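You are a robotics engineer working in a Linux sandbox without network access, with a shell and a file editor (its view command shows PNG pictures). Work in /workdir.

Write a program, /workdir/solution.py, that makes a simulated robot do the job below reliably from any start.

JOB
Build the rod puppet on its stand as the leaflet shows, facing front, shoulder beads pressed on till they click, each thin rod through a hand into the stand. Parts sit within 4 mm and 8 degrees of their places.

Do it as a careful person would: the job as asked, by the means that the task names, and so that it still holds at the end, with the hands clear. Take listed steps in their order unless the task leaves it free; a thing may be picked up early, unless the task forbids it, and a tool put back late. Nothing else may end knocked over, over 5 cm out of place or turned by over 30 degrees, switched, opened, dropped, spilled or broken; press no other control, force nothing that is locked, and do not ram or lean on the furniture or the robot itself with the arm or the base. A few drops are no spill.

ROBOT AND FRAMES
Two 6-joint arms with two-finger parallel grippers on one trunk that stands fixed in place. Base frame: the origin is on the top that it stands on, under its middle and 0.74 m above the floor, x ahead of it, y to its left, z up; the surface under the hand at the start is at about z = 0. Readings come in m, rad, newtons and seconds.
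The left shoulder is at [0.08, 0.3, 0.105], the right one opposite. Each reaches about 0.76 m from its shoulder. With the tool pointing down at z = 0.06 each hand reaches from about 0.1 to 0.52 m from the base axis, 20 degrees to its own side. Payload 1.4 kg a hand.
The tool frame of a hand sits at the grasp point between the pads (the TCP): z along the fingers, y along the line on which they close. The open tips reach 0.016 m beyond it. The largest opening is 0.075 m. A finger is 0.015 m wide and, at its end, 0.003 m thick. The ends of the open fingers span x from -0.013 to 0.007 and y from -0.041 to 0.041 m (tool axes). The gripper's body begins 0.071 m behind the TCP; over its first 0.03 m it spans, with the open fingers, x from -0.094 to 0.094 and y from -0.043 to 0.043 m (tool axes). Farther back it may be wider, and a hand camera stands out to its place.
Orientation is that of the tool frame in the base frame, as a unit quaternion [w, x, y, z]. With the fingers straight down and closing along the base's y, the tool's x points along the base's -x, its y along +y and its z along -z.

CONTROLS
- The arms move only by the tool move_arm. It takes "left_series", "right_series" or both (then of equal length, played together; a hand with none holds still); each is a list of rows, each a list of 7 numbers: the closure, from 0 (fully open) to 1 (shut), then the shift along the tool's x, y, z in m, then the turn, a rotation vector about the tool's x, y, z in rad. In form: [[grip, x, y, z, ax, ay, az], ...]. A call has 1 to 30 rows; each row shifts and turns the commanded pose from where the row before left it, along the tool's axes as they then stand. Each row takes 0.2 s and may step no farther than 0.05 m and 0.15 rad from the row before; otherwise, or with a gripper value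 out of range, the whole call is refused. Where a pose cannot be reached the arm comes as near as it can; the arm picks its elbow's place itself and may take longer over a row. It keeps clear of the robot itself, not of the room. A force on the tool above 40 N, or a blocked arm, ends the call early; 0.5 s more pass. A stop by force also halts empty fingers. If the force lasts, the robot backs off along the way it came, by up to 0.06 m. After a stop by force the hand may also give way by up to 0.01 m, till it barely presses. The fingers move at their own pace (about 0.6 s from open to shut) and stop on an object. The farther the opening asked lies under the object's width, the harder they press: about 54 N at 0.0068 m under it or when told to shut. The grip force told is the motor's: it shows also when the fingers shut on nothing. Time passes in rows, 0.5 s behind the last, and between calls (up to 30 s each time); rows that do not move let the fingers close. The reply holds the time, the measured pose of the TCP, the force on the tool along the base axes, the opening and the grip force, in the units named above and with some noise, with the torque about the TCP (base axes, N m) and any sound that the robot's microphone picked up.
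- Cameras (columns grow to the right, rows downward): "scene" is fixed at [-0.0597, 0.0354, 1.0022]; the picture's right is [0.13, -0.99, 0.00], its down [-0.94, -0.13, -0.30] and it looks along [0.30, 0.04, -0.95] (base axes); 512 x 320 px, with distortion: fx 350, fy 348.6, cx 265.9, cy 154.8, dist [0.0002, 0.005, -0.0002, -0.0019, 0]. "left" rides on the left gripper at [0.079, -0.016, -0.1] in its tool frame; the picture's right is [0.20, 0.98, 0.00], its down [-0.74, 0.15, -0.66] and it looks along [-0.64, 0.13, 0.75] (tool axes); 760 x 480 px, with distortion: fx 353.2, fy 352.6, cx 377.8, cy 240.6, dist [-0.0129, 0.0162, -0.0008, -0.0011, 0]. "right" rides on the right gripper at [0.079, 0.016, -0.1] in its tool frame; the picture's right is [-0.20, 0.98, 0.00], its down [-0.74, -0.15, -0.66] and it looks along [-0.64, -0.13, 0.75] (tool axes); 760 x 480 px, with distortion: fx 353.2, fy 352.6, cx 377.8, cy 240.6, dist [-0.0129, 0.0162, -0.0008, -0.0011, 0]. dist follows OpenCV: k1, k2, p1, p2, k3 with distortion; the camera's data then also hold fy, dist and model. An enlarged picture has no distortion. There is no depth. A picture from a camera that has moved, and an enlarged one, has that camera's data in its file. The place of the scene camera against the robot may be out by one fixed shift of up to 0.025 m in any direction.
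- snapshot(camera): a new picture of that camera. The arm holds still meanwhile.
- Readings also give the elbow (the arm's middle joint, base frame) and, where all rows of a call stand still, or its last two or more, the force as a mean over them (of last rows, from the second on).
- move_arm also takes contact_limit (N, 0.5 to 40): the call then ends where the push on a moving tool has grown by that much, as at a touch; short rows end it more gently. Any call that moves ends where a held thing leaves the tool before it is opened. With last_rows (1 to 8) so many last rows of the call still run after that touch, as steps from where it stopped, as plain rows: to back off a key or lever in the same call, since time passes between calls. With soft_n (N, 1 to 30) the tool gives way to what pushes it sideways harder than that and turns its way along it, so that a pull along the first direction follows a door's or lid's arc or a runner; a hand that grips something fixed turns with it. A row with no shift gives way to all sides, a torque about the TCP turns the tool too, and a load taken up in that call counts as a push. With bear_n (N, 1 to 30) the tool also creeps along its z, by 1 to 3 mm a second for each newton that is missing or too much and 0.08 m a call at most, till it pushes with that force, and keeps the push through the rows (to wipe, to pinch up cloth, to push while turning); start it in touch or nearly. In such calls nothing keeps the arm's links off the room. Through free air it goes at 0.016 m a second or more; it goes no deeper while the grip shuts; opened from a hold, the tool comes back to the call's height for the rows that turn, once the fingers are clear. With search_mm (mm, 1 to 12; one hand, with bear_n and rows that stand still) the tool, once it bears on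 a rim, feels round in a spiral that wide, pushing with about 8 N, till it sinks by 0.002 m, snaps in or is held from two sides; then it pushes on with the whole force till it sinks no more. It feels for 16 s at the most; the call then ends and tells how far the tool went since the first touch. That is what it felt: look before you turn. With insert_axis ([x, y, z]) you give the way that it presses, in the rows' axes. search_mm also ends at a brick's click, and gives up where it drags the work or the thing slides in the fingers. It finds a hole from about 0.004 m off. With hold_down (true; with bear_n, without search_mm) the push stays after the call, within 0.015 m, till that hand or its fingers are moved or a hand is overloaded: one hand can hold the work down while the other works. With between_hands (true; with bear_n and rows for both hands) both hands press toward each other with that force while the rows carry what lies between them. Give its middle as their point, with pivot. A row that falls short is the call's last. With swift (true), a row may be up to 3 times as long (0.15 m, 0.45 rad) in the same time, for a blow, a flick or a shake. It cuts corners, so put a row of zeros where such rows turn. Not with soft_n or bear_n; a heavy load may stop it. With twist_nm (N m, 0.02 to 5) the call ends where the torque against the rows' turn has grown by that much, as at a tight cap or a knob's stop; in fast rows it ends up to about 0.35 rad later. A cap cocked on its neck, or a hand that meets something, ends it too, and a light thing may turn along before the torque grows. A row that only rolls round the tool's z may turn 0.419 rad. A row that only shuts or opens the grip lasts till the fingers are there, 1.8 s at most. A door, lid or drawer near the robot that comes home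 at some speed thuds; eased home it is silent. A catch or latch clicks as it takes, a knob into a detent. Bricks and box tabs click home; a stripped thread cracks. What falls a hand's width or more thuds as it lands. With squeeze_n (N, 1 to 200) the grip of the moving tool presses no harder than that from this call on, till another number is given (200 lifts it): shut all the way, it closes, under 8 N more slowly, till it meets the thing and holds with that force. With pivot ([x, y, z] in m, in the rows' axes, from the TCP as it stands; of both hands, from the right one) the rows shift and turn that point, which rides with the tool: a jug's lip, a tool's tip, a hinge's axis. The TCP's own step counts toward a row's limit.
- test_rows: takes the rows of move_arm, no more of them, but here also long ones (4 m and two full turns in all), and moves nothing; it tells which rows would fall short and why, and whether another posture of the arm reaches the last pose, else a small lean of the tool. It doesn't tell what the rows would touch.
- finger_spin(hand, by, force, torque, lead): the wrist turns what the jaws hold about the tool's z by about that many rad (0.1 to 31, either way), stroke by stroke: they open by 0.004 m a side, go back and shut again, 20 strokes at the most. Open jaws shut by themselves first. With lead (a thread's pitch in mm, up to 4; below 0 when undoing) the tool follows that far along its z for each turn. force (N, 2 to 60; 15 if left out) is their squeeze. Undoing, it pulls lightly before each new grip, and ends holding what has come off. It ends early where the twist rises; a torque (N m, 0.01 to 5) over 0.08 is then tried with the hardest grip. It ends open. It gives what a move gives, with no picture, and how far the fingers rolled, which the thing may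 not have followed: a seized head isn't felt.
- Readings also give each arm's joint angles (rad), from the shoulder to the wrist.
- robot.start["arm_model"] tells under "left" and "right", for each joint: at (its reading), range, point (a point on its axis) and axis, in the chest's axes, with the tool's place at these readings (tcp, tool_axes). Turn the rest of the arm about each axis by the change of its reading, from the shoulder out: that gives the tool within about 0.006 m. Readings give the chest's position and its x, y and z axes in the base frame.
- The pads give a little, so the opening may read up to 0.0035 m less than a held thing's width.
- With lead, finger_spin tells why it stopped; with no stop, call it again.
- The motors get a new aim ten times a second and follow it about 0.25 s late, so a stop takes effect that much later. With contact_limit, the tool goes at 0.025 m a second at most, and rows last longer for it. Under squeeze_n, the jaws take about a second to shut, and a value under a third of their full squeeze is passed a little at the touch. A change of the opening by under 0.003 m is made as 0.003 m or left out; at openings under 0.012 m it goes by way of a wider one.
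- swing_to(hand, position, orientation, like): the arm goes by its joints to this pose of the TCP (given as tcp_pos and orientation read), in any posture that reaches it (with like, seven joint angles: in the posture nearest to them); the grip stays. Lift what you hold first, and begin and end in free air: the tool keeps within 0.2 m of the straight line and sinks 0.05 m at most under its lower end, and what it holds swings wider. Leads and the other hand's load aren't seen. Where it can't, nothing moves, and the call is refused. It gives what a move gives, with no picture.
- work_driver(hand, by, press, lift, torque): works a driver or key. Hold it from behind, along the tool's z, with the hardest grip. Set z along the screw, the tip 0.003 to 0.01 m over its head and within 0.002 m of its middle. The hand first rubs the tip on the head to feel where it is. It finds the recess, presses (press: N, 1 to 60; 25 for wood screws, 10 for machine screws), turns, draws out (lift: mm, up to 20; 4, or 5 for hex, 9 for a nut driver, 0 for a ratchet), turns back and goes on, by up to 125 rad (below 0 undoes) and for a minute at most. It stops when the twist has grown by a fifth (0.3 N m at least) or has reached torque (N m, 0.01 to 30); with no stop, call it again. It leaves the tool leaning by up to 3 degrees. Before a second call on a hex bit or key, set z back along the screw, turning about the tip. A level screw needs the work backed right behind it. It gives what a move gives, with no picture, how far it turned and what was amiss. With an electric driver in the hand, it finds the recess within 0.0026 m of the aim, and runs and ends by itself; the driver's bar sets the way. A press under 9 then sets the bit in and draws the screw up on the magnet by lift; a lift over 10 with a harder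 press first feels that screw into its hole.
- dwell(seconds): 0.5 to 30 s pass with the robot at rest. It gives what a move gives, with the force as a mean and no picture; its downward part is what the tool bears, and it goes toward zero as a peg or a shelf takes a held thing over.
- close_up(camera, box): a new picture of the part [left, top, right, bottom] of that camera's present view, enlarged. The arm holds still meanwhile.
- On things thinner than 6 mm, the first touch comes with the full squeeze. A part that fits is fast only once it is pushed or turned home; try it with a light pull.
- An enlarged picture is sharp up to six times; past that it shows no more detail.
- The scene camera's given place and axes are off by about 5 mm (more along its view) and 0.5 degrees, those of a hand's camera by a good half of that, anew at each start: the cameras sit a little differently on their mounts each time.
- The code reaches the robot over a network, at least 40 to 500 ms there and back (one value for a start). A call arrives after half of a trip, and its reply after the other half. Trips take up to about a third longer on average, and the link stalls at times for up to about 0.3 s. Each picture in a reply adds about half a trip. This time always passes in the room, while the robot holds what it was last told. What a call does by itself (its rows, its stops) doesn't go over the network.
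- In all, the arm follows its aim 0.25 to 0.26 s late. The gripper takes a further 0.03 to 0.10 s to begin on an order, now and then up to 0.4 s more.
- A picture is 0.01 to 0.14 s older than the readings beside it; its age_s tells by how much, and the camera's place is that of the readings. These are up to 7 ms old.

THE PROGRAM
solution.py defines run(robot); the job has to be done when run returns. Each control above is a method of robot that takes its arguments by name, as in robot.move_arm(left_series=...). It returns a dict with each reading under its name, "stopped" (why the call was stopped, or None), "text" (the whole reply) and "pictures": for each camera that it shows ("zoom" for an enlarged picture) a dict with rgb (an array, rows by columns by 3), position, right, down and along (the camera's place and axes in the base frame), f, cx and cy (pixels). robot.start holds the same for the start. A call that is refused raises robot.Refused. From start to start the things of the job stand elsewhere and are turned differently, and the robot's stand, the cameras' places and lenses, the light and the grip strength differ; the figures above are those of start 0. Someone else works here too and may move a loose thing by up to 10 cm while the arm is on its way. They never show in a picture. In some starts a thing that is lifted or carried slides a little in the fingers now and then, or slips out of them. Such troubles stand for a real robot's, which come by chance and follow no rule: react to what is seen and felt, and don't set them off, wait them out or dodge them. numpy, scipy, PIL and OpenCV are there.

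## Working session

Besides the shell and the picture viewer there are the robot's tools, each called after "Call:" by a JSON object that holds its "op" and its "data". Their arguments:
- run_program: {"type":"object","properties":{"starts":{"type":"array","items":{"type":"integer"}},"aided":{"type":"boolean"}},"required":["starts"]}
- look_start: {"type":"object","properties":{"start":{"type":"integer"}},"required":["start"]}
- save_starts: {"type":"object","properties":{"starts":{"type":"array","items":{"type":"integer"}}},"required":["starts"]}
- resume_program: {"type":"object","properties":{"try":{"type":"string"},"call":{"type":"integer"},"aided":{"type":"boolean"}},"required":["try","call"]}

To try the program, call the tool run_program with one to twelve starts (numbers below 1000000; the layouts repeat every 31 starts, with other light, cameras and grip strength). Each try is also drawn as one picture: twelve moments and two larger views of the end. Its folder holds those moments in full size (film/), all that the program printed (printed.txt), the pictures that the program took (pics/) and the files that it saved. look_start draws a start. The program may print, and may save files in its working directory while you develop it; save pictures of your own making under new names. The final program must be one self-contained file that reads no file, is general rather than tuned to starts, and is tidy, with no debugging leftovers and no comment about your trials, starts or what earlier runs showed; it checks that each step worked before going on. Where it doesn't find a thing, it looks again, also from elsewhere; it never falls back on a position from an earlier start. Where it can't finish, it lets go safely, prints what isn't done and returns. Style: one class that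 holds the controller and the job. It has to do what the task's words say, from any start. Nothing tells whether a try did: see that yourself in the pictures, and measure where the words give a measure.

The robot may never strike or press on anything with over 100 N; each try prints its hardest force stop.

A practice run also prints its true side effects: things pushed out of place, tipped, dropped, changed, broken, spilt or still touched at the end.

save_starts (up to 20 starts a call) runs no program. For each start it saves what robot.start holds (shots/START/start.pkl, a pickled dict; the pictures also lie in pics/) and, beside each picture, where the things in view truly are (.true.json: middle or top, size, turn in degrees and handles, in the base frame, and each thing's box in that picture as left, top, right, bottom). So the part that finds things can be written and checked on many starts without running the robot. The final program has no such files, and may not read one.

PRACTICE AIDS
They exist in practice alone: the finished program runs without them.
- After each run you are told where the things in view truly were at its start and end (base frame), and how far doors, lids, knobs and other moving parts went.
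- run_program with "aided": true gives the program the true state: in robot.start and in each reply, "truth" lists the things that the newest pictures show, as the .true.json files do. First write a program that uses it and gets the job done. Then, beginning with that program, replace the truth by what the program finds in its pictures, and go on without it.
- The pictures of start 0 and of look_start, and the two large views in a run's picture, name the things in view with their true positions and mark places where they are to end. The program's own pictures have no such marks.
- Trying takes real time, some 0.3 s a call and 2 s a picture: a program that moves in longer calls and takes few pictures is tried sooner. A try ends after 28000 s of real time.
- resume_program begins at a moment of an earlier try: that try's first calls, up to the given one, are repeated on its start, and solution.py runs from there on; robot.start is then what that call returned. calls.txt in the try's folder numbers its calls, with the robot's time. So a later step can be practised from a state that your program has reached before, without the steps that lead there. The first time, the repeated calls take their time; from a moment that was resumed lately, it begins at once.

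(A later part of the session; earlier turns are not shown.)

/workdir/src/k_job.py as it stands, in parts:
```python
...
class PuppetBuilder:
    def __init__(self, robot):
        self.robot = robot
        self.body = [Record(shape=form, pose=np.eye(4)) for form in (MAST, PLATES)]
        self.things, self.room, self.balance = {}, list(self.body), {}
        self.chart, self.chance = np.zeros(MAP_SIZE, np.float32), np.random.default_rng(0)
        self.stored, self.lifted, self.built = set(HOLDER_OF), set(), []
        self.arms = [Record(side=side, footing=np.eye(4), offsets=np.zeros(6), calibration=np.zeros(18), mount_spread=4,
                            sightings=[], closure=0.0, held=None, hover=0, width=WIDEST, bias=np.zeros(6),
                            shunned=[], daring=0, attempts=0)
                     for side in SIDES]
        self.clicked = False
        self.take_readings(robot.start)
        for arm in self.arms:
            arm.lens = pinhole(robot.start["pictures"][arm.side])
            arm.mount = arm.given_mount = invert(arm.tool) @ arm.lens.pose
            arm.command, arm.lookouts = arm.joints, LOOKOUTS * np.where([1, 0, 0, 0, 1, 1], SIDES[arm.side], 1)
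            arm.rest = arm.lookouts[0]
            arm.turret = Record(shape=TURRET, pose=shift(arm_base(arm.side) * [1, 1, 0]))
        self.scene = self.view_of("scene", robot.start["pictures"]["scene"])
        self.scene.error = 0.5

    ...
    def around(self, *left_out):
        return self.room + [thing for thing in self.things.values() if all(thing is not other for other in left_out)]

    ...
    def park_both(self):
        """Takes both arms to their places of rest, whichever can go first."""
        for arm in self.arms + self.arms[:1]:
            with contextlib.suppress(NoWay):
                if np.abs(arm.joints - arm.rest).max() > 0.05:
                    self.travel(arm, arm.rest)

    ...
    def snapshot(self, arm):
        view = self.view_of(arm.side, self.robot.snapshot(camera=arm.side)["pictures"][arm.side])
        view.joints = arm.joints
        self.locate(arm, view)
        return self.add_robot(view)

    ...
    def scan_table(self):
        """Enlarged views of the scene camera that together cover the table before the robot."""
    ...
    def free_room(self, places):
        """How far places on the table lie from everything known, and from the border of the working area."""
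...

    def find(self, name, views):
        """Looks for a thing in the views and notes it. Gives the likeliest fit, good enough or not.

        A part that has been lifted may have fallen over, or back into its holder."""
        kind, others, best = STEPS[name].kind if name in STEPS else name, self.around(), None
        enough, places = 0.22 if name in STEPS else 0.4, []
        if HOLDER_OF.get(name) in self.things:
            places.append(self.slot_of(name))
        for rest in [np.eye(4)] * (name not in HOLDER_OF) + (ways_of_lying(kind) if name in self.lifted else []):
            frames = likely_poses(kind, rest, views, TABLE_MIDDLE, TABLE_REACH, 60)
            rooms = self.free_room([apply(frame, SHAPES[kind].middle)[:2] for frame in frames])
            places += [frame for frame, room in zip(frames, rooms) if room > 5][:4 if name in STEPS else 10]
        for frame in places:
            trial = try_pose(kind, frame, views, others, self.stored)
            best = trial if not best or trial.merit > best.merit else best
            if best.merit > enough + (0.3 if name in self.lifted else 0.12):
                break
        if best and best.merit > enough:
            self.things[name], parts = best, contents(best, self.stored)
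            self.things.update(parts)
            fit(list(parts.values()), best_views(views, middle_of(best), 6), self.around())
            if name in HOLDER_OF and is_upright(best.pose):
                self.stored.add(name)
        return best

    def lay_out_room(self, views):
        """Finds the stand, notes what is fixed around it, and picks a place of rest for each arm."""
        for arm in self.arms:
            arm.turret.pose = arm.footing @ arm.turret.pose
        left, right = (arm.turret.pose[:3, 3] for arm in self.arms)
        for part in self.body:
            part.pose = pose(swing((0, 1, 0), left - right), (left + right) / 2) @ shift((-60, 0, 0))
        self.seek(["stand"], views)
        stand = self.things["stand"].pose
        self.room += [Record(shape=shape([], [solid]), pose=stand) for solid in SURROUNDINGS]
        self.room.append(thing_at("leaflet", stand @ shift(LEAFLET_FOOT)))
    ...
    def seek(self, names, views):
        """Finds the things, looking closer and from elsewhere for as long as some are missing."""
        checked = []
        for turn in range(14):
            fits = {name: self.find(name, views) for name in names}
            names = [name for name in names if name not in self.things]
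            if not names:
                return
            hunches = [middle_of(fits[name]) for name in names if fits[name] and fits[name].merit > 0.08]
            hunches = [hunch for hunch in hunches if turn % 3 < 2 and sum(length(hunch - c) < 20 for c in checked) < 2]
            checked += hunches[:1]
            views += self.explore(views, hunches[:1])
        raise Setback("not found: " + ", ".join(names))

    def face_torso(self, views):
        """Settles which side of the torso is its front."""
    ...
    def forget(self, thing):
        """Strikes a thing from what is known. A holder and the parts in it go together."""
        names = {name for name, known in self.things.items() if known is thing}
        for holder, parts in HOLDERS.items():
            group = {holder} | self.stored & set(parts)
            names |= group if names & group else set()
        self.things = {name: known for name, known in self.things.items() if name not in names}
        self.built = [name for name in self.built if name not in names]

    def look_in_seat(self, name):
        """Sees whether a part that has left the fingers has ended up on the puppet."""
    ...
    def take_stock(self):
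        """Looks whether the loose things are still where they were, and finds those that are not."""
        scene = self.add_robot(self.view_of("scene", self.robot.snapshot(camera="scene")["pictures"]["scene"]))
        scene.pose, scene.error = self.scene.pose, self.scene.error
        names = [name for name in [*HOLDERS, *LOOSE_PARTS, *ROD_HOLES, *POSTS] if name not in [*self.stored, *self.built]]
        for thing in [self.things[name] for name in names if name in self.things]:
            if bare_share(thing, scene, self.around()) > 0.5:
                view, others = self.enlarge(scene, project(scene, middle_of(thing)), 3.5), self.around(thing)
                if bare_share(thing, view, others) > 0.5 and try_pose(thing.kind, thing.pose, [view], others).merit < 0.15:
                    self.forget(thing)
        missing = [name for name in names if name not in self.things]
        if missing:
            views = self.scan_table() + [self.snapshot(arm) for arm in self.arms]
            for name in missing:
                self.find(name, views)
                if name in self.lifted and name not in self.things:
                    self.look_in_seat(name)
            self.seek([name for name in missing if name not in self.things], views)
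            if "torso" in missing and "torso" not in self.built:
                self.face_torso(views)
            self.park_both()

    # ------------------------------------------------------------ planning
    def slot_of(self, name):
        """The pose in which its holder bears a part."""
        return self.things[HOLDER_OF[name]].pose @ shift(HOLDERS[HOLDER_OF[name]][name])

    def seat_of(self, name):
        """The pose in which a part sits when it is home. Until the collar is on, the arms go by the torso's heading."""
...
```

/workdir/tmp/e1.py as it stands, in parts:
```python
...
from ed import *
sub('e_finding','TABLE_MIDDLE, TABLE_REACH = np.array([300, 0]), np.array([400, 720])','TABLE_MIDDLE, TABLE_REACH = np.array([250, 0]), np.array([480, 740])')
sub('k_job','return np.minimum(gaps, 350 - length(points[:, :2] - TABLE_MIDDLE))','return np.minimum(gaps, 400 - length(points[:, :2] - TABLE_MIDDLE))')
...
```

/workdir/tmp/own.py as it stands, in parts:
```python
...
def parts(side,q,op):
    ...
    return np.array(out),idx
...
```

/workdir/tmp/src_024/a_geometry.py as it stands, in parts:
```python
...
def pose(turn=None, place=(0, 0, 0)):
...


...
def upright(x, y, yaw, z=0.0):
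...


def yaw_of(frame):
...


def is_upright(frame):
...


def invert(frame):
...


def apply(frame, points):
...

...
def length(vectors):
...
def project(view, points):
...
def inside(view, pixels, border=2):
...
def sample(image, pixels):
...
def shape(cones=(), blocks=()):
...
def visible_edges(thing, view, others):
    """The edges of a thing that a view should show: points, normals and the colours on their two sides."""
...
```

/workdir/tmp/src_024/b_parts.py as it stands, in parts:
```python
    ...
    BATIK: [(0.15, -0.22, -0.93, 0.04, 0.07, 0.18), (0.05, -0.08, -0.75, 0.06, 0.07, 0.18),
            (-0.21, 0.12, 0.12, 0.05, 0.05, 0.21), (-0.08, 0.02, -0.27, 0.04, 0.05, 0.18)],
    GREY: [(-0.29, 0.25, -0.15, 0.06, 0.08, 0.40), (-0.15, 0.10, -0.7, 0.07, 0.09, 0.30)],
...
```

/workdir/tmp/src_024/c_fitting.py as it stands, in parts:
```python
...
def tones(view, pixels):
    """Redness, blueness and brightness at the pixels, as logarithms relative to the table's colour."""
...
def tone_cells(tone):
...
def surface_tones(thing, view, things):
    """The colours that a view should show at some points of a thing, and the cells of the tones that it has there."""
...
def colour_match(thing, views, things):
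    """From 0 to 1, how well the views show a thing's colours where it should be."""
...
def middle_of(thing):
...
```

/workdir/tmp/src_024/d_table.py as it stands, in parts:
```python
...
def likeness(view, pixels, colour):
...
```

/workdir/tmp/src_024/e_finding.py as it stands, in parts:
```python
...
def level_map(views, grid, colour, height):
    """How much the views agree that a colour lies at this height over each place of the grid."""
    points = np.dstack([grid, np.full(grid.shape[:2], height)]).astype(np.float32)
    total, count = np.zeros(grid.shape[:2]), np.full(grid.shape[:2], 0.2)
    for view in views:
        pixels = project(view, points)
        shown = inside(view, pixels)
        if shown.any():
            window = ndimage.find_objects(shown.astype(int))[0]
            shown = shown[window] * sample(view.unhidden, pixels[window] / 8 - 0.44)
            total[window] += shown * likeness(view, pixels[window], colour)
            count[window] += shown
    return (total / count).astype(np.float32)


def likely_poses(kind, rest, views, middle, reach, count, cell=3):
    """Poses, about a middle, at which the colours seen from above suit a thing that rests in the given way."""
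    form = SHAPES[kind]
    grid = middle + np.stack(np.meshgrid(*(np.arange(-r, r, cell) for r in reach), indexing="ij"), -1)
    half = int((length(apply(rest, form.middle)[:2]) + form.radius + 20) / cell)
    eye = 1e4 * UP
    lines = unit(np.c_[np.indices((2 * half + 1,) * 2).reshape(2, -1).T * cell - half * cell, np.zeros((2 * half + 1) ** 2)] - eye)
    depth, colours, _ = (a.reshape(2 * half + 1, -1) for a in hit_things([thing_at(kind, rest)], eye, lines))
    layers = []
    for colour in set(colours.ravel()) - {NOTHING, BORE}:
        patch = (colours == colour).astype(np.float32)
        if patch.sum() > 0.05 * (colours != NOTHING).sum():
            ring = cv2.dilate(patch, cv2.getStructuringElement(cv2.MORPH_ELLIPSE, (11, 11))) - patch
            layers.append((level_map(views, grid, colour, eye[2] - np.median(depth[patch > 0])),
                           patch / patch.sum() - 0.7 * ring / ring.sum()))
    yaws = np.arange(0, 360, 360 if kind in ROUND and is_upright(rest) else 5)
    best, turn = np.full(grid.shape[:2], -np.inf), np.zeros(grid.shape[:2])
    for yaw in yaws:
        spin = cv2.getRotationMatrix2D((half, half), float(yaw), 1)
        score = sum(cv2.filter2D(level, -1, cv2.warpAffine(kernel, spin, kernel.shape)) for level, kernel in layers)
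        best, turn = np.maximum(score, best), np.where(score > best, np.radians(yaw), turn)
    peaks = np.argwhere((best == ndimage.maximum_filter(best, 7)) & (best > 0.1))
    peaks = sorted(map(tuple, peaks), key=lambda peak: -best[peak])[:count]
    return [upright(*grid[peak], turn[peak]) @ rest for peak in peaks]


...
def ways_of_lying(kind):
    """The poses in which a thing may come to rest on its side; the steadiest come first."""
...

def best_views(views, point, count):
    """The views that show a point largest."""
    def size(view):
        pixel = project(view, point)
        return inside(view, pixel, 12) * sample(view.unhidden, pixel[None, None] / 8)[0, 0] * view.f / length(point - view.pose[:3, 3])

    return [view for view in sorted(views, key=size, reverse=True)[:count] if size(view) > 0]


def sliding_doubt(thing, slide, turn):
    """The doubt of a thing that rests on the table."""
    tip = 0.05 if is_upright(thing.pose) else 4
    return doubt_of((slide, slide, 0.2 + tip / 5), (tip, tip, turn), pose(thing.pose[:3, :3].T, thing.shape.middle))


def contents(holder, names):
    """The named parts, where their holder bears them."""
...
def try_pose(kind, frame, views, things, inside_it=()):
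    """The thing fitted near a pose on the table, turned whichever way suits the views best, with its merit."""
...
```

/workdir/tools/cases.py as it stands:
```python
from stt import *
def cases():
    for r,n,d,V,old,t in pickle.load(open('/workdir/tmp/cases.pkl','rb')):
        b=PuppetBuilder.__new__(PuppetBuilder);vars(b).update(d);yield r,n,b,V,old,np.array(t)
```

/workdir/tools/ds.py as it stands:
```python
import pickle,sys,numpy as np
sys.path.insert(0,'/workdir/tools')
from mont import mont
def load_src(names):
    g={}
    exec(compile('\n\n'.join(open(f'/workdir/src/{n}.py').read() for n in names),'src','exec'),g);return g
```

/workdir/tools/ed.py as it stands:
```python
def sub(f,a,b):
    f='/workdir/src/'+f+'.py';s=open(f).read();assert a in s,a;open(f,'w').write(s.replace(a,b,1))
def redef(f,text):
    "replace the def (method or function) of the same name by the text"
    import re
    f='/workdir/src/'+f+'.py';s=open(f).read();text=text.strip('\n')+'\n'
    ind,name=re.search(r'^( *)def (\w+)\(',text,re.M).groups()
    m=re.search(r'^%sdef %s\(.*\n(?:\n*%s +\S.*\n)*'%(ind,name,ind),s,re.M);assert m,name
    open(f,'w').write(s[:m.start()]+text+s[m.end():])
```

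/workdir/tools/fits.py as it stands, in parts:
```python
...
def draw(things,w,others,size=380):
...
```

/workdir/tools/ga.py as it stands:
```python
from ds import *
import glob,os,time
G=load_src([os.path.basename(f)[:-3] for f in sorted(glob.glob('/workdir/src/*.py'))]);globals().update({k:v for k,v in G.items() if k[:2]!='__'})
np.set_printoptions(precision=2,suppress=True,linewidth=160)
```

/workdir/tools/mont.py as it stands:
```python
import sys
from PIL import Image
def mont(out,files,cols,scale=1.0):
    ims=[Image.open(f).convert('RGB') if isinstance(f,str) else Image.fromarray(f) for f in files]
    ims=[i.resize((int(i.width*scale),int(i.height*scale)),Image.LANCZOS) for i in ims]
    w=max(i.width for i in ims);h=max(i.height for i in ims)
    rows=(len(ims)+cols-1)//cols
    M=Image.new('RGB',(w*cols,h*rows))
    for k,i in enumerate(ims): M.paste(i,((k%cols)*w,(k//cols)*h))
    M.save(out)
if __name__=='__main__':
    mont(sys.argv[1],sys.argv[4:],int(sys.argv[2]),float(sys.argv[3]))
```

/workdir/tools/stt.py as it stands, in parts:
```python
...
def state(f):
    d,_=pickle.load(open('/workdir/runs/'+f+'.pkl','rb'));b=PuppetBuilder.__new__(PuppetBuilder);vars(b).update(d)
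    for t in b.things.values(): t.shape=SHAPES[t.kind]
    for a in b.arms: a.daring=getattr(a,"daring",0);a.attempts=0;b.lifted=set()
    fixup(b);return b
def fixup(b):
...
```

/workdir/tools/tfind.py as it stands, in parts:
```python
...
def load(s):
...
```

View /workdir/tmp/m.jpg

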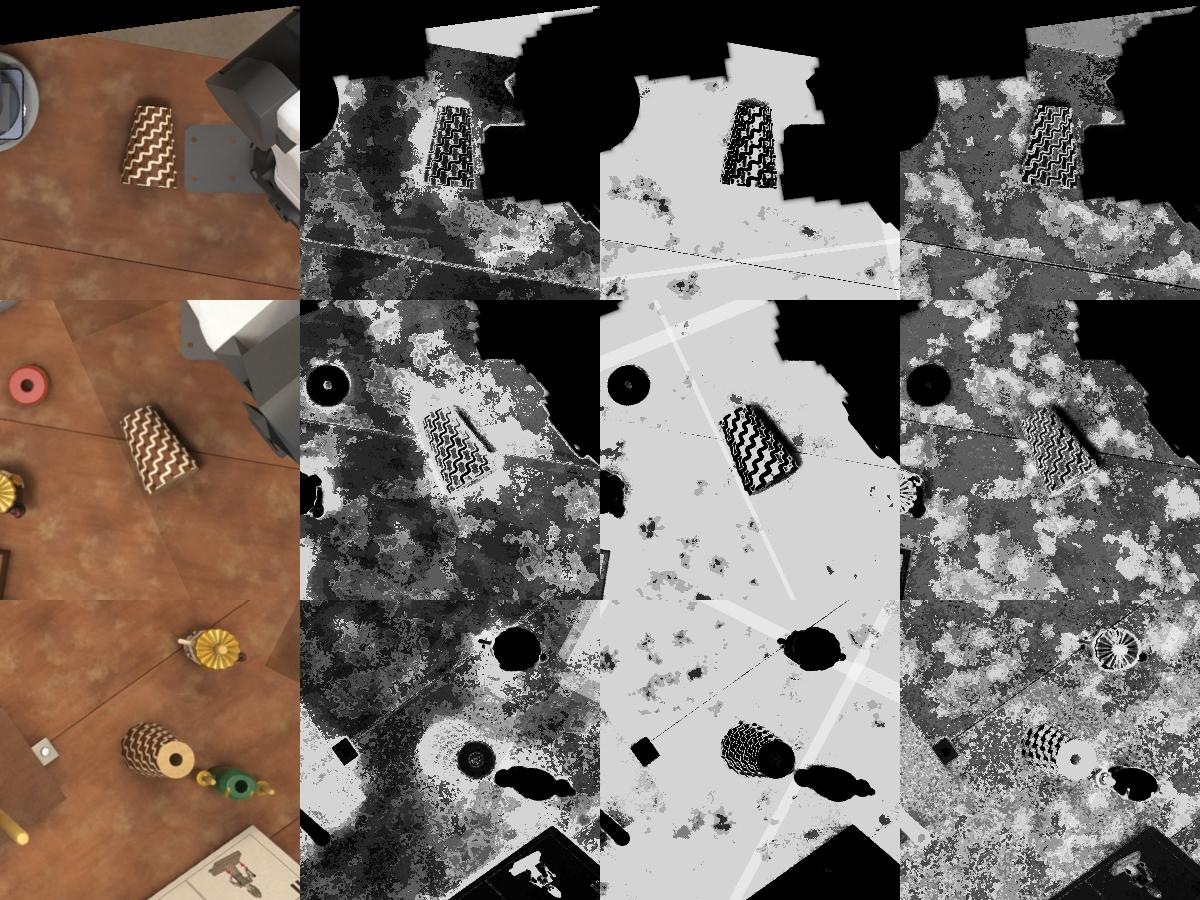

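```bash
cd /workdir/tools; cat tfind.py; ls ../tmp/survey*; cat > ../tmp/a.py <<'P'
import sys;sys.path.insert(0,'/workdir/tools')
from cases import *
from scipy.cluster.vq import kmeans2
for r,n,b,V,old,t in cases():
    if n!='skirt' or r[-1]=='5': continue
    w=best_views(V,t,5)[0];p=project(w,t+[0,3,20]);g=p+np.indices((36,36)).transpose(1,2,0)-18
    x=tones(w,g).reshape(-1,3);c,l=kmeans2(x.astype(float),4,seed=0,minit='++')
    for k in np.argsort(c[:,2]): print(c[k],x[l==k].std(0),(l==k).mean().round(2))
P
OPENBLAS_NUM_THREADS=1 python ../tmp/a.py
```

```text
from ga import *
def load(s):
    d,V=pickle.load(open(f'/workdir/tmp/survey{s}.pkl','rb'));b=PuppetBuilder.__new__(PuppetBuilder);vars(b).update(d)
    b.things={};b.lifted=set();b.room=[Record(shape=MAST, pose=np.eye(4), berth=15)];b.stored={name for parts in HOLDERS.values() for name in parts}
    for a in b.arms: a.turret=Record(shape=TURRET, pose=a.footing@shift(arm_base(a.side) * [1, 1, 0]));a.daring=0
    return b,V
if __name__=='__main__':
  for s in map(int,sys.argv[1:]):
    b,V=load(s);t0=time.time();out=[];tp=G['try_pose'];n=[0]
    def tp2(*a): n[0]+=1;return tp(*a)
    G['try_pose']=tp2
    for name in ['stand',*HOLDERS,*LOOSE_PARTS]:
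        n[0]=0;r=b.find(name,V);out.append('%s%s%d/%d'%(name[:3],'' if name in b.things else '!!',100*r.merit if r else 0,n[0]))
    G['try_pose']=tp
    print(s,'%.0fs'%(time.time()-t0),' '.join(out),flush=True)
../tmp/survey0.pkl
../tmp/survey1.pkl
../tmp/survey10.pkl
../tmp/survey13.pkl
../tmp/survey2.pkl
../tmp/survey3.pkl
../tmp/survey4.pkl
../tmp/survey5.pkl
../tmp/survey6.pkl
../tmp/survey7.pkl
../tmp/survey8.pkl
../tmp/survey9.pkl
[ 0.07 -0.12 -0.18] [0.06 0.09 0.09] 0.3
[-0.02  0.01  0.07] [0.05 0.04 0.09] 0.3
[-0.2   0.11  0.55] [0.04 0.03 0.13] 0.14
[-0.29  0.17  0.92] [0.02 0.01 0.08] 0.25
[ 0.02 -0.02 -0.44] [0.04 0.08 0.13] 0.06
[ 0.   -0.01 -0.09] [0.04 0.03 0.07] 0.48
[-0.19  0.12  0.35] [0.04 0.03 0.13] 0.18
[-0.3   0.19  0.76] [0.02 0.02 0.09] 0.28
```

```bash
cd /workdir/tools; sed -i 's/b.things={};b.lifted=set();b.room=\[Record(shape=MAST, pose=np.eye(4), berth=15)\]/b.things={};b.lifted=set();b.last_seen={};b.room=[Record(shape=MAST, pose=np.eye(4), berth=15)]/' tfind.py; export OPENBLAS_NUM_THREADS=1; (python tfind.py 0 1 2 3 4 5 > ../tmp/a.txt & python tfind.py 6 7 8 9 10 13 > ../tmp/b.txt; wait); cat ../tmp/a.txt ../tmp/b.txt
```

```text
0 17s sta55/1 rod67/3 arm68/1 ski60/1 tor47/1 hea59/1 cro45/1 sas32/2 col68/1 fir34/2 sec25/4
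1 14s sta53/1 rod67/2 arm73/1 ski57/1 tor58/1 hea63/1 cro49/1 sas32/2 col64/1 fir!!20/4 sec!!20/4
2 13s sta56/2 rod67/1 arm57/2 ski55/1 tor58/1 hea55/1 cro45/1 sas30/4 col65/1 fir58/1 sec!!6/4
3 16s sta56/2 rod71/2 arm70/1 ski49/1 tor42/1 hea56/1 cro50/1 sas35/1 col60/1 fir25/4 sec!!19/4
4 17s sta58/2 rod68/4 arm72/1 ski67/1 tor58/1 hea55/1 cro51/1 sas29/2 col65/1 fir23/4 sec!!21/4
5 14s sta55/1 rod66/1 arm69/1 ski56/1 tor56/1 hea56/1 cro44/1 sas25/1 col54/1 fir48/1 sec44/1
6 19s sta59/1 rod69/4 arm64/1 ski51/1 tor51/1 hea58/1 cro36/1 sas34/1 col71/1 fir36/1 sec22/4
7 17s sta58/1 rod67/2 arm66/2 ski50/1 tor49/1 hea59/1 cro35/1 sas26/1 col58/1 fir30/4 sec28/4
8 16s sta59/1 rod72/4 arm71/1 ski56/1 tor52/1 hea47/1 cro48/1 sas31/1 col54/1 fir28/4 sec28/4
9 15s sta58/1 rod67/2 arm73/1 ski49/1 tor53/1 hea60/1 cro40/1 sas25/1 col59/1 fir57/2 sec57/3
10 16s sta58/1 rod63/5 arm72/1 ski48/2 tor65/1 hea56/1 cro48/1 sas39/1 col68/1 fir50/1 sec60/1
13 16s sta58/1 rod66/4 arm64/1 ski56/1 tor48/1 hea73/1 cro49/1 sas26/1 col58/1 fir36/1 sec26/4
```

```bash
cd /workdir/tools; export OPENBLAS_NUM_THREADS=1; cat fits.py; cat > ../tmp/a.py <<'P'
import sys;sys.path.insert(0,'/workdir/tools')
from tfind import *
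from scipy.cluster.vq import kmeans2
ims=[]
for s in (0,5,7,9,13):
    b,V=load(s)
    for name in ['stand','sash']: r=b.find(name,V)
    W=best_views(V,middle_of(r),5);print(s,'%.2f %.2f'%(r.support,colour_match(r,W,b.around(r))),r.shown,[w.camera for w in W])
    for w in W[:2]:
        c,cell=surface_tones(r,w,b.around(r));L=LIKENESS_IN_SHADOW[c,cell];print('   ',{int(k):(int((c==k).sum()),round(float(L[c==k].mean()),2)) for k in set(c)})
        p=project(w,middle_of(r));z=5*length(middle_of(r)-w.pose[:3,3])/w.f;im=cv2.warpAffine(w.rgb,np.array([[z,0,120-z*p[0]],[0,z,120-z*p[1]]]),(240,240),flags=cv2.INTER_CUBIC)
        for q in project(w,visible_edges(r,w,[]).points): cv2.circle(im,tuple(((q-p)*z+120).round().astype(int).tolist()),0,(0,255,255),-1)
        ims.append(im)
mont('/workdir/tmp/m.jpg',ims,5)
P
python ../tmp/a.py; grep -B6 -A8 "sash is not" ../runs/023_start23/log.txt | cut -c1-150 | head -40
```

```text
from ga import *
def loadfit(f):
    m,V,things,pri=pickle.load(open(f,'rb'))
    for v in V: v.rgb=cv2.imdecode(v.rgb,1)[...,::-1].copy()
    for t in [*things,*m]:
        if hasattr(t,'kind'): t.shape=SHAPES[t.kind]
    return m,V,things,pri
def draw(things,w,others,size=380):
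    E=[visible_edges(t,w,[o for o in others+w.robot if o is not t]) for t in things];P=project(w,E[-1].points)
    if len(P)<3: return np.zeros((size,size,3),np.uint8)
    m=(P.min(0)+P.max(0))/2;k=size/(np.ptp(P,axis=0).max()*1.25+8);A=np.array([[k,0,size/2-k*m[0]],[0,k,size/2-k*m[1]]])
    im=cv2.warpAffine(w.rgb,A,(size,size),flags=cv2.INTER_CUBIC);im=(255*(im/255)**0.75).astype(np.uint8)
    for e in E:
        for p in project(w,e.points)@A[:,:2].T+A[:,2]: cv2.circle(im,(int(p[0]*16),int(p[1]*16)),14,(0,255,255),-1,cv2.LINE_AA,4)
    return im
0 0.41 0.81 915 ['scene', 'left', 'left', 'left', 'left']
    {11: (10, 0.08), 2: (5, 0.0), 3: (112, 0.97)}
    {11: (14, 0.05), 2: (4, 0.01), 3: (116, 0.89)}
5 0.31 0.82 907 ['scene', 'right', 'right', 'right', 'left']
    {3: (113, 0.82), 11: (10, 0.17)}
    {11: (15, 0.07), 2: (4, 0.0), 3: (115, 0.84)}
7 0.30 0.87 811 ['scene', 'scene', 'left', 'left']
    {11: (10, 0.24), 3: (114, 0.96)}
    {11: (10, 0.2), 3: (83, 0.94)}
9 0.32 0.77 304 ['left', 'left']
    {11: (13, 0.05), 2: (7, 0.0), 3: (110, 0.96)}
    {11: (13, 0.01), 2: (2, 0.0), 3: (105, 0.86)}
13 0.34 0.78 872 ['scene', 'left', 'right', 'left', 'right']
    {3: (112, 0.76), 11: (3, 0.06)}
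    {11: (10, 0.05), 3: (114, 0.99)}
 211  395 === STEP a sash cpu 58
 216  410 plan sash right tilt -48 w39 cost 5.3 at(155 -103 -0)  
 222  423   fit r sash s52/260 d(0.3 0.1 0.2) r(-0.0 -0.0 0.0)
 222  423   fit r sash s52/260 d(-0.1 0.0 0.4) r(-0.0 0.0 0.0)
 226  427   fit r sash s0/0 d(0.0 0.0 0.0) r(0.0 0.0 0.0)
 226  427   fit r sash s0/0 d(0.0 0.0 0.0) r(0.0 0.0 0.0)
 226  427 SETBACK pick Missing the sash is not where it was
 226  427 FORGET sash
 245  441 find sash False ('0.06', '(508 -510 0)')
 245  441 find sash False ('0.06', '(508 -510 0)')
 248  452 explore 0 [('left', True)]
 248  452 find sash False ('0.18', '(155 -103 -0)')
 253  467 explore 1 [('right', True), ('right', 0)]
 253  467 find sash True ('0.27', '(155 -102 0)')
 258  483 plan sash right tilt -48 w39 cost 5.3 at(155 -102 0)  
 264  496   fit r sash s52/260 d(0.5 -0.6 0.1) r(-0.0 0.0 -0.0)
 264  496   fit r sash s52/260 d(0.3 -0.6 0.2) r(-0.0 0.0 -0.0)
 268  500   fit r sash s0/0 d(0.0 0.0 0.0) r(0.0 0.0 0.0)
 268  500   fit r sash s0/0 d(0.0 0.0 0.0) r(0.0 0.0 0.0)
 268  500 SETBACK pick Missing the sash is not where it was
 268  500 FORGET sash
 287  514 find sash False ('0.06', '(509 -510 0)')
 287  514 find sash False ('0.06', '(509 -510 0)')
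 290  524 explore 0 [('right', True)]
 290  524 find sash False ('0.06', '(509 -510 0)')
 294  534 explore 0 [('left', True)]
 294  534 find sash False ('0.06', '(509 -510 0)')
 298  548 explore 0 [('right', True)]
--
 303  559 find sash True ('0.28', '(155 -102 0)')
 309  578 plan sash right tilt -48 w39 cost 5.3 at(155 -102 0)  
 315  590   fit r sash s55/260 d(0.4 -0.4 0.1) r(-0.0 0.0 -0.0)
 315  590   fit r sash s55/260 d(0.0 -0.4 0.4) r(-0.0 0.0 -0.0)
 319  594   fit r sash s0/0 d(0.0 0.0 0.0) r(0.0 0.0 0.0)
 319  594   fit r sash s0/0 d(0.0 0.0 0.0) r(0.0 0.0 0.0)
 319  594 SETBACK pick Missing the sash is not where it was
 319  594 FORGET sash
 338  608 find sash False ('0.08', '(387 -579 0)')
 338  608 find sash False ('0.08', '(387 -579 0)')
 341  618 explore 0 [('left', True)]
```

View /workdir/tmp/m.jpg

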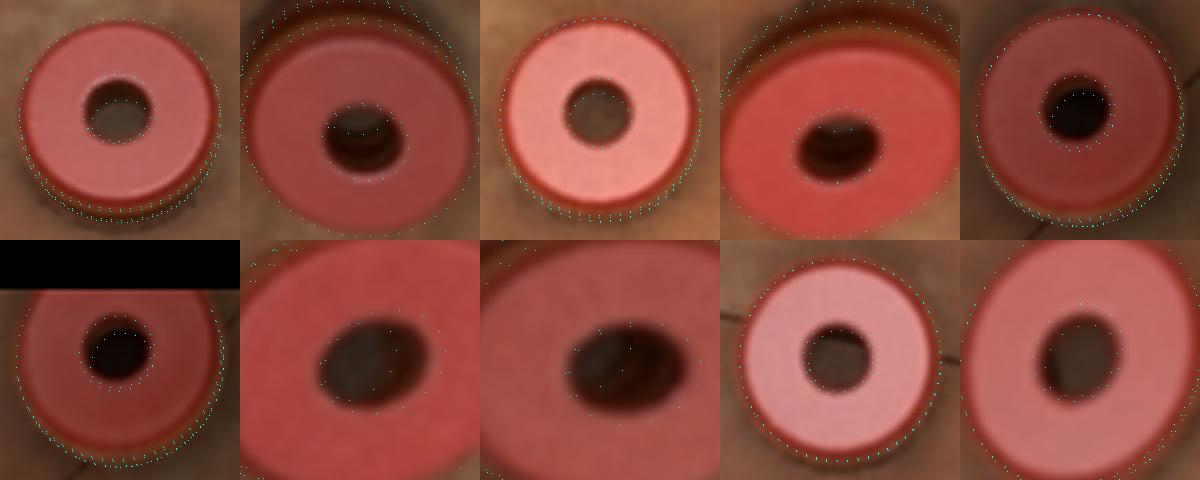

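```bash
cd /workdir/tools; export OPENBLAS_NUM_THREADS=1; python - <<'P'
from ed import *
sub('b_parts','(-0.21, 0.12, 0.12, 0.05, 0.05, 0.21), (-0.08, 0.02, -0.27, 0.04, 0.05, 0.18)],','(-0.21, 0.12, 0.12, 0.05, 0.05, 0.21), (-0.08, 0.02, -0.27, 0.04, 0.05, 0.18), (-0.27, 0.16, 0.75, 0.04, 0.03, 0.15)],')
sub('e_finding','"""How much the views agree that a colour lies at this height over each place of the grid."""','"""How much the views agree that a colour, and not the table\'s, lies at this height over each place of the grid."""')
sub('e_finding','total[window] += shown * likeness(view, pixels[window], colour)','''cells = tone_cells(tones(view, pixels[window]))
            total[window] += shown * LIKENESS[colour, cells] * (1 - 0.8 * LIKENESS[TABLE, cells])''')
sub('e_finding','''    for colour in set(colours.ravel()) - {NOTHING, BORE}:
        patch = (colours == colour).astype(np.float32)
''','''    for colour in set(colours.ravel()) - {NOTHING, BORE}:
        patch = (colours == colour).astype(np.float32)
''')
P
(python tfind.py 0 1 2 3 4 5 > ../tmp/a.txt & python tfind.py 6 7 8 9 10 13 > ../tmp/b.txt; wait); cat ../tmp/a.txt ../tmp/b.txt
cat > ../tmp/a.py <<'P'
import sys;sys.path.insert(0,'/workdir/tools')
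from cases import *
for r,n,b,V,old,t in cases():
    print(r,n,old.pose[:3,3].round(),t,len(V),n in b.lifted)
    kind=STEPS[n].kind;b.things.pop(n,0);others=b.around()
    if n in HOLDER_OF: x=try_pose(kind,b.slot_of(n),V,others);print('  slot %.2f %.2f'%(x.merit,x.support),x.shown)
    for i,rest in enumerate([np.eye(4)]+ways_of_lying(kind)):
        fr=likely_poses(kind,rest,V,TABLE_MIDDLE,TABLE_REACH,60);M=np.array([apply(f,SHAPES[kind].middle)[:2] for f in fr]).reshape(-1,2)
        if not len(M): print('  none');continue
        ok=b.free_room(M)>5;d=length(M[ok]-t[:2]);fr=[f for f,o in zip(fr,ok) if o];k=d.argmin()
        x=try_pose(kind,fr[k],V,others)
        print('  rest',i,'n',len(fr),'rank',k,'d %.0f'%d[k],'merit %.2f sup %.2f shown %d'%(x.merit,x.support,x.shown),'after d %.0f'%length(middle_of(x)[:2]-t[:2]),'| first',['%.2f'%try_pose(kind,f,V,others).merit for f in fr[:4]],d[:4].round(),flush=True)
P
python ../tmp/a.py
```

```text
0 16s sta55/1 rod67/1 arm68/1 ski61/1 tor47/1 hea59/1 cro45/1 sas32/2 col68/1 fir34/2 sec25/4
1 14s sta53/1 rod67/1 arm72/1 ski57/1 tor58/1 hea63/1 cro49/1 sas32/2 col64/1 fir!!20/4 sec!!20/4
2 13s sta56/3 rod66/1 arm57/1 ski56/1 tor58/1 hea55/1 cro45/1 sas30/4 col65/1 fir58/1 sec!!6/4
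3 16s sta56/1 rod71/1 arm71/1 ski50/1 tor42/1 hea56/1 cro50/1 sas35/1 col60/1 fir25/4 sec!!19/4
4 15s sta58/1 rod68/1 arm72/1 ski67/1 tor58/1 hea56/1 cro51/1 sas29/2 col65/1 fir23/4 sec!!21/4
5 14s sta55/1 rod66/1 arm69/1 ski56/1 tor56/1 hea56/1 cro44/1 sas25/1 col54/1 fir48/1 sec44/1
6 16s sta59/1 rod69/1 arm64/1 ski52/1 tor51/1 hea58/1 cro36/1 sas34/1 col71/1 fir36/1 sec22/4
7 15s sta59/1 rod66/1 arm66/1 ski51/1 tor49/1 hea59/1 cro35/1 sas26/1 col58/1 fir30/4 sec28/4
8 14s sta56/1 rod72/1 arm66/1 ski56/1 tor52/1 hea47/1 cro48/1 sas31/1 col54/1 fir28/4 sec28/4
9 14s sta58/1 rod67/1 arm73/1 ski50/1 tor53/1 hea60/1 cro40/1 sas25/1 col59/1 fir57/2 sec57/3
10 14s sta58/1 rod63/1 arm73/1 ski48/1 tor65/1 hea56/1 cro48/1 sas39/1 col68/1 fir50/1 sec60/1
13 14s sta58/1 rod65/1 arm64/1 ski56/1 tor48/1 hea73/1 cro49/1 sas26/1 col58/1 fir36/1 sec26/4
024_start0 skirt [ 69. 130.  87.] [ 60. 160.  20.] 15 True
  rest 0 n 8 rank 7 d 27 merit 0.15 sup 0.25 shown 210 after d 24 | first ['0.13', '0.13', '0.10', '0.12'] [545. 425. 482. 513.]
  rest 1 n 5 rank 0 d 381 merit 0.05 sup 0.10 shown 207 after d 383 | first ['0.05', '0.11', '0.19', '0.21'] [381. 627. 612. 451.]
024_start1 torso [216. -15.  73.] [210. -10.  10.] 13 True
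  rest 0 n 12 rank 0 d 7 merit 0.25 sup 0.43 shown 260 after d 6 | first ['0.25', '0.19', '0.03', '0.01'] [  7.  20. 523. 431.]
  rest 1 n 6 rank 1 d 7 merit 0.56 sup 0.73 shown 210 after d 9 | first ['0.57', '0.56', '0.17', '0.01'] [ 9.  7.  8. 54.]
  rest 2 n 6 rank 1 d 7 merit 0.59 sup 0.76 shown 232 after d 9 | first ['0.57', '0.59', '0.18', '0.01'] [ 9.  7.  8. 54.]
024_start1 collar [ 332. -192.  234.] [ 340. -180.  170.] 13 True
  rest 0 n 2 rank 0 d 70 merit 0.27 sup 0.50 shown 37 after d 72 | first ['0.27', '0.00'] [ 70. 394.]
  rest 1 n 9 rank 8 d 73 merit 0.06 sup 0.40 shown 29 after d 62 | first ['0.00', '0.01', '0.00', '0.02'] [397. 405. 399. 362.]
024_start2 main rod [ 221. -135.  187.] [ 230. -120.  120.] 10 True
  slot 0.06 0.08 161
  rest 0 n 35 rank 26 d 54 merit 0.00 sup 0.00 shown 0 after d 54 | first ['0.22', '0.20', '0.11', '0.13'] [318. 410. 258. 215.]
  rest 1 n 4 rank 2 d 23 merit 0.41 sup 0.49 shown 58 after d 21 | first ['0.41', '0.40', '0.41', '0.37'] [453.  26.  23.  44.]
024_start3 red arm [281. -28. 135.] [260. -20.  50.] 13 True
  slot 0.62 0.71 221
  rest 0 n 8 rank 6 d 112 merit 0.02 sup 0.25 shown 22 after d 131 | first ['0.00', '0.04', '0.07', '0.01'] [546. 130. 272. 556.]
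  rest 1 n 14 rank 9 d 92 merit 0.06 sup 0.15 shown 156 after d 93 | first ['0.20', '0.02', '0.02', '0.20'] [257. 543. 205. 273.]
  rest 2 n 12 rank 1 d 139 merit 0.03 sup 0.13 shown 142 after d 138 | first ['0.05', '0.03', '0.05', '0.03'] [209. 139. 160. 291.]
  rest 3 n 10 rank 8 d 140 merit 0.05 sup 0.16 shown 158 after d 136 | first ['0.00', '0.17', '0.06', '0.20'] [481. 269. 217. 268.]
  rest 4 n 12 rank 7 d 156 merit 0.06 sup 0.20 shown 166 after d 157 | first ['0.14', '0.05', '0.24', '0.05'] [261. 261. 275. 235.]
024_start4 skirt [242. 205. 138.] [190. 160.  20.] 14 True
  rest 0 n 5 rank 3 d 18 merit 0.25 sup 0.35 shown 207 after d 16 | first ['0.10', '0.10', '0.11', '0.25'] [397. 393. 439.  18.]
  rest 1 n 1 rank 0 d 8 merit 0.46 sup 0.57 shown 260 after d 3 | first ['0.46'] [8.]
024_start5 main rod [ 487. -146.  233.] [ 480. -150.  100.] 13 True
  slot 0.67 0.68 82
  rest 0 n 29 rank 8 d 64 merit 0.07 sup 0.11 shown 74 after d 64 | first ['0.16', '0.15', '0.10', '0.16'] [380. 110. 341. 425.]
  rest 1 n 10 rank 0 d 50 merit 0.19 sup 0.28 shown 62 after d 44 | first ['0.19', '0.31', '0.09', '0.12'] [ 50.  69. 252. 239.]
024_start5 skirt [211.  89.   0.] [270. 130.  40.] 13 False
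  rest 0 n 5 rank 0 d 10 merit 0.57 sup 0.63 shown 185 after d 10 | first ['0.57', '0.06', '0.11', '0.12'] [ 10. 472. 126. 114.]
  rest 1 n 21 rank 1 d 3 merit 0.15 sup 0.27 shown 260 after d 10 | first ['0.15', '0.15', '0.14', '0.05'] [ 21.   3. 313.  95.]
024_start5 second thin rod [158.  49. 152.] [160.  70.   0.] 13 True
  slot 0.17 0.18 89
  rest 0 n 28 rank 26 d 4 merit 0.13 sup 0.17 shown 106 after d 5 | first ['0.25', '0.12', '0.06', '0.13'] [312.  58. 246.  78.]
  rest 1 n 10 rank 0 d 2 merit 0.54 sup 0.56 shown 113 after d 2 | first ['0.54', '0.56', '0.09', '0.08'] [  2.  13. 293. 237.]
```

```bash
cd /workdir; grep -A8 "INJECT red arm" runs/024_start3/log.txt | cut -c1-170; grep -A8 "INJECT main" runs/024_start2/log.txt | cut -c1-170;  grep -A9 "INJECT main" runs/024_start5/log.txt | cut -c1-170; grep -A9 "FORGET skirt" runs/024_start5/log.txt | cut -c1-170
```

```text
 309  597 INJECT red arm lift
 309  597 INJECT drop
 311  600 FORGET red arm
 330  611 find red arm True ('0.24', '(396 238 7)')
 330  611 SETBACK plan Setback no arm can take the red arm
 331  611 SETBACK plan Setback no arm can take the red arm
 332  611 SETBACK plan Setback no arm can take the red arm
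 333  611 SETBACK plan Setback no arm can take the red arm
 334  611 SETBACK plan Setback no arm can take the red arm
  66  153 INJECT main rod mid
  68  159 INJECT drop
  70  162 FORGET main rod
  85  170 find main rod True ('0.36', '(508 -180 -15)')
  85  170 SETBACK plan Setback no arm can take the main rod
  86  170 SETBACK plan Setback no arm can take the main rod
  87  170 SETBACK plan Setback no arm can take the main rod
  88  170 SETBACK plan Setback no arm can take the main rod
  90  170 SETBACK plan Setback no arm can take the main rod
  75  148 INJECT main rod lift
  75  148 INJECT drop
  77  151 FORGET main rod
  95  158 find main rod True ('0.67', '(494 -143 6)')
  95  158 plan main rod right tilt -42 w12 cost 4.8 at(494 -143 6)  
 100  169   fit r main rod s79/46 d(-1.2 -0.6 0.2) r(0.1 0.1 0.0)
 104  174   fit r main rod s67/59 d(-0.0 0.1 0.8) r(-0.0 0.1 0.0)
 104  174   fit r main rod s66/59 d(-0.5 0.1 1.6) r(-0.0 0.1 0.0)
 107  179 picked op 10.8 off (-0.0 0.0 -0.2)
 111  185   fit r main rod s75/34 d(0.6 -0.4 2.0) r(-0.1 -0.3 0.0)
 152  263 FORGET skirt
 169  271 find skirt False ('0.20', '(113 300 -0)')
 169  271 find skirt False ('0.20', '(113 300 -0)')
 169  271 explore 1 []
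 169  271 find skirt False ('0.20', '(113 300 -0)')
 169  271 explore 1 []
 169  271 find skirt False ('0.20', '(113 300 -0)')
 173  286 explore 0 [('left', True)]
 173  286 find skirt False ('0.21', '(115 307 0)')
 176  295 explore 0 [('right', True)]
```

```bash
cd /workdir/tools; export OPENBLAS_NUM_THREADS=1; grep -n "def load_src" -A12 ds.py; cat > ../tmp/b.py <<'P'
import sys;sys.path.insert(0,'/workdir/tools')
from cases import *
ims=[]
from fits import draw
for r,n,b,V,old,t in cases():
    if n!='red arm': continue
    kind=STEPS[n].kind;b.things.pop(n,0);others=b.around()
    for dy in range(0,45,8):
        x=try_pose(kind,b.slot_of(n)@upright(0,0,np.radians(dy)),V,others);print('  slot %.2f %.2f'%(x.merit,x.support),x.shown,np.degrees(yaw_of(invert(b.slot_of(n))@x.pose)).round(),(x.pose-b.slot_of(n))[:3,3])
    W=best_views(V,middle_of(x),5);print([w.camera for w in W])
    ims=[draw([x],w,others) for w in W]
mont('/workdir/tmp/m.jpg',ims,5)
P
python ../tmp/b.py
```

```text
4:def load_src(names):
5-    g={}
6-    exec(compile('\n\n'.join(open(f'/workdir/src/{n}.py').read() for n in names),'src','exec'),g);return g
  slot 0.62 0.71 221 -3.0 [ 2.74 -0.35  0.01]
  slot 0.62 0.70 221 -3.0 [ 2.78 -0.45  0.01]
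  slot 0.62 0.71 221 -3.0 [ 2.75 -0.54  0.01]
  slot 0.63 0.72 221 -3.0 [ 2.91 -0.11  0.  ]
  slot 0.62 0.71 221 -3.0 [ 2.77 -0.2   0.  ]
  slot 0.62 0.71 221 -3.0 [ 2.82 -0.3   0.01]
['scene']
```

```bash
cd /workdir/tools; export OPENBLAS_NUM_THREADS=1; python - <<'P'
from ed import *
sub('e_finding','(best > 0.1))','(best > 0.05))')
sub('e_finding','tip = 0.05 if is_upright(thing.pose) else 4','tip = 0.05 if is_upright(thing.pose) else min(4, 100 / thing.shape.radius)')
redef('e_finding','''
def best_views(views, point, count):
    """The views that show a point largest."""
    return [view for view in sorted(views, key=lambda view: -scale_at(view, point))[:count] if scale_at(view, point) > 0]
''')
sub('e_finding','def best_views(','''def scale_at(view, point):
    """How many pixels a view gives to a mm at a point; none where it does not show the point."""
    pixel = project(view, point)
    return inside(view, pixel, 12) * sample(view.unhidden, pixel[None, None] / 8)[0, 0] * view.f / length(point - view.pose[:3, 3])


def best_views(''')
redef('k_job','''
    def find(self, name, views):
        """Looks for a thing in the views and notes it. Gives the likeliest fit, good enough or not.

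        A part that has been lifted may have fallen over, or back into its holder."""
        kind, others, best = STEPS[name].kind if name in STEPS else name, self.around(), None
        enough, places = 0.22 if name in STEPS else 0.4, []

        def strayed(frame):
            middle = apply(frame, SHAPES[kind].middle)
            return np.clip(length((middle - self.last_seen.get(name, middle))[:2]) / 150 - 0.8, 0, 1)

        if HOLDER_OF.get(name) in self.things:
            places.append(self.slot_of(name))
        for rest in [np.eye(4)] * (name not in HOLDER_OF) + (ways_of_lying(kind) if name in self.lifted else []):
            frames = likely_poses(kind, rest, views, TABLE_MIDDLE, TABLE_REACH, 60)
            rooms = self.free_room([apply(frame, SHAPES[kind].middle)[:2] for frame in frames])
            frames = [frame for frame, room in zip(frames, rooms) if room > 5]
            ranks = np.argsort([rank + 6 * strayed(frame) for rank, frame in enumerate(frames)])
            places += [frames[rank] for rank in ranks[:4 if name in STEPS else 10]]
        for frame in places:
            trial = try_pose(kind, frame, views, others, self.stored)
            if max(scale_at(view, middle_of(trial)) for view in views) < 1.6:
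                trial.merit *= (1 - 0.4 * strayed(frame)) * (0.65 if name in self.lifted else 1)
            best = trial if not best or trial.merit > best.merit else best
            if best.merit > enough + (0.3 if name in self.lifted else 0.12):
                break
        if best and best.merit > enough:
            self.things[name], parts = best, contents(best, self.stored)
            self.things.update(parts)
            fit(list(parts.values()), best_views(views, middle_of(best), 6), self.around())
            if name in HOLDER_OF and is_upright(best.pose):
                self.stored.add(name)
        return best
''')
sub('k_job','''            hunches = [hunch for hunch in hunches if turn''','''            hunches += [self.last_seen[name] * [1, 1, 0] + 15 * UP for name in names if name in self.last_seen]
            hunches = [hunch for hunch in hunches if turn''')
sub('k_job','''        self.things = {name: known for name, known in self.things.items() if name not in names}
''','''        self.last_seen.update({name: middle_of(self.things.pop(name)) for name in names})
''')
sub('k_job','self.things, self.room, self.balance = {}, list(self.body), {}','self.things, self.last_seen, self.room, self.balance = {}, {}, list(self.body), {}')
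sub('k_job','''        missing = [name for name in names if name not in self.things]
        if missing:
            views = self.scan_table() + [self.snapshot(arm) for arm in self.arms]
            for name in missing:
                self.find(name, views)
                if name in self.lifted and name not in self.things:
                    self.look_in_seat(name)
            self.seek([name for name in missing if name not in self.things], views)
            if "torso" in missing and "torso" not in self.built:
                self.face_torso(views)
            self.park_both()
''','''        for name in self.lifted - set(self.things):
            if length((self.last_seen[name] - self.seat_of(name)[:3, 3])[:2]) < 50:
                self.look_in_seat(name)
        if missing := [name for name in names if name not in self.things]:
            self.park_both()
            views = self.scan_table() + [self.snapshot(arm) for arm in self.arms]
            self.seek(missing, views)
            if "torso" in missing:
                self.face_torso(views)
        self.park_both()
''')
P
sed -i 's/    fixup(b);return b/    b.last_seen={};fixup(b);return b/' stt.py
cat > ../tmp/a.py <<'P'
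import sys;sys.path.insert(0,'/workdir/tools')
from cases import *
for r,n,b,V,old,t in cases():
    b.things.pop(n,0);b.last_seen={n:middle_of(old)};x=b.find(n,V)
    print(r,n,t,n in b.things,'%.2f'%x.merit,middle_of(x).round(),is_upright(x.pose),flush=True)
P
python ../tmp/a.py
```

```text
024_start0 skirt [ 60. 160.  20.] False 0.10 [ 36. 158.  39.] True
024_start1 torso [210. -10.  10.] True 0.38 [205. -17.  14.] False
024_start1 collar [ 340. -180.  170.] False 0.18 [ 383. -238.    6.] True
024_start2 main rod [ 230. -120.  120.] True 0.27 [ 207. -118.    6.] False
024_start3 red arm [260. -20.  50.] True 0.40 [261. -23.  56.] True
024_start4 skirt [190. 160.  20.] True 0.29 [189. 163.  23.] False
024_start5 main rod [ 480. -150.  100.] True 0.43 [ 494. -143.  101.] True
024_start5 skirt [270. 130.  40.] True 0.57 [273. 139.  39.] True
024_start5 second thin rod [160.  70.   0.] True 0.37 [147.  80.   4.] False
```

```bash
cd /workdir/tools; export OPENBLAS_NUM_THREADS=1; python - <<'P'
from ed import *
sub('k_job','''            if max(scale_at(view, middle_of(trial)) for view in views) < 1.6:
                trial.merit *= (1 - 0.4 * strayed(frame)) * (0.65 if name in self.lifted else 1)
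            best = trial if not best or trial.merit > best.merit else best
            if best.merit > enough + (0.3 if name in self.lifted else 0.12):
                break
        if best and best.merit > enough:''','''            close = max(scale_at(view, middle_of(trial)) for view in views) > 1.6
            trial.trust = trial.merit * (1 if close else (1 - 0.4 * strayed(frame)) * (0.45 if name in self.lifted else 1))
            best = trial if not best or trial.trust > best.trust else best
            if best.trust > enough + (0.3 if name in self.lifted else 0.12):
                break
        if best and best.trust > enough:''')
sub('k_job','''        A part that has been lifted may have fallen over, or back into its holder."""''','''        A part that has been lifted may have fallen over, or back into its holder. Such a part, and one that seems
        to be far from where it was last seen, had better be seen from close by."""''')
sub('k_job','''            self.park_both()
            views = self.scan_table()''','''            views = self.scan_table()''')
P
cat > ../tmp/b.py <<'P'
import sys;sys.path.insert(0,'/workdir/tools')
from cases import *
for r,n,b,V,old,t in cases():
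    if n!='skirt': continue
    b.things.pop(n,0);rest=ways_of_lying(n)[0]
    fr=likely_poses(n,rest,V,TABLE_MIDDLE,TABLE_REACH,60);M=np.array([apply(f,SHAPES[n].middle)[:2] for f in fr]);d=length(M-t[:2])
    for k in np.flatnonzero(d<40): x=try_pose(n,fr[k],V,b.around());print(k,M[k],b.free_room(M[k:k+1]),x.merit,x.support)
    break
P
python ../tmp/b.py
```

```text
(no output)
```

```bash
cd /workdir/tools; export OPENBLAS_NUM_THREADS=1; cat > ../tmp/b.py <<'P'
import sys;sys.path.insert(0,'/workdir/tools')
from cases import *
ims=[]
for r,n,b,V,old,t in cases():
    if n!='skirt': continue
    grid=t[:2]+np.stack(np.meshgrid(*(np.arange(-150,150,1.) for r in (0,1)),indexing='ij'),-1)
    for c in (BATIK,NOTHING): ims.append(np.repeat((255*level_map(V,grid,c,35)).astype(np.uint8)[...,None],3,2))
mont('/workdir/tmp/m.jpg',ims,6)
P
python ../tmp/b.py
```

```text
(no output)
```

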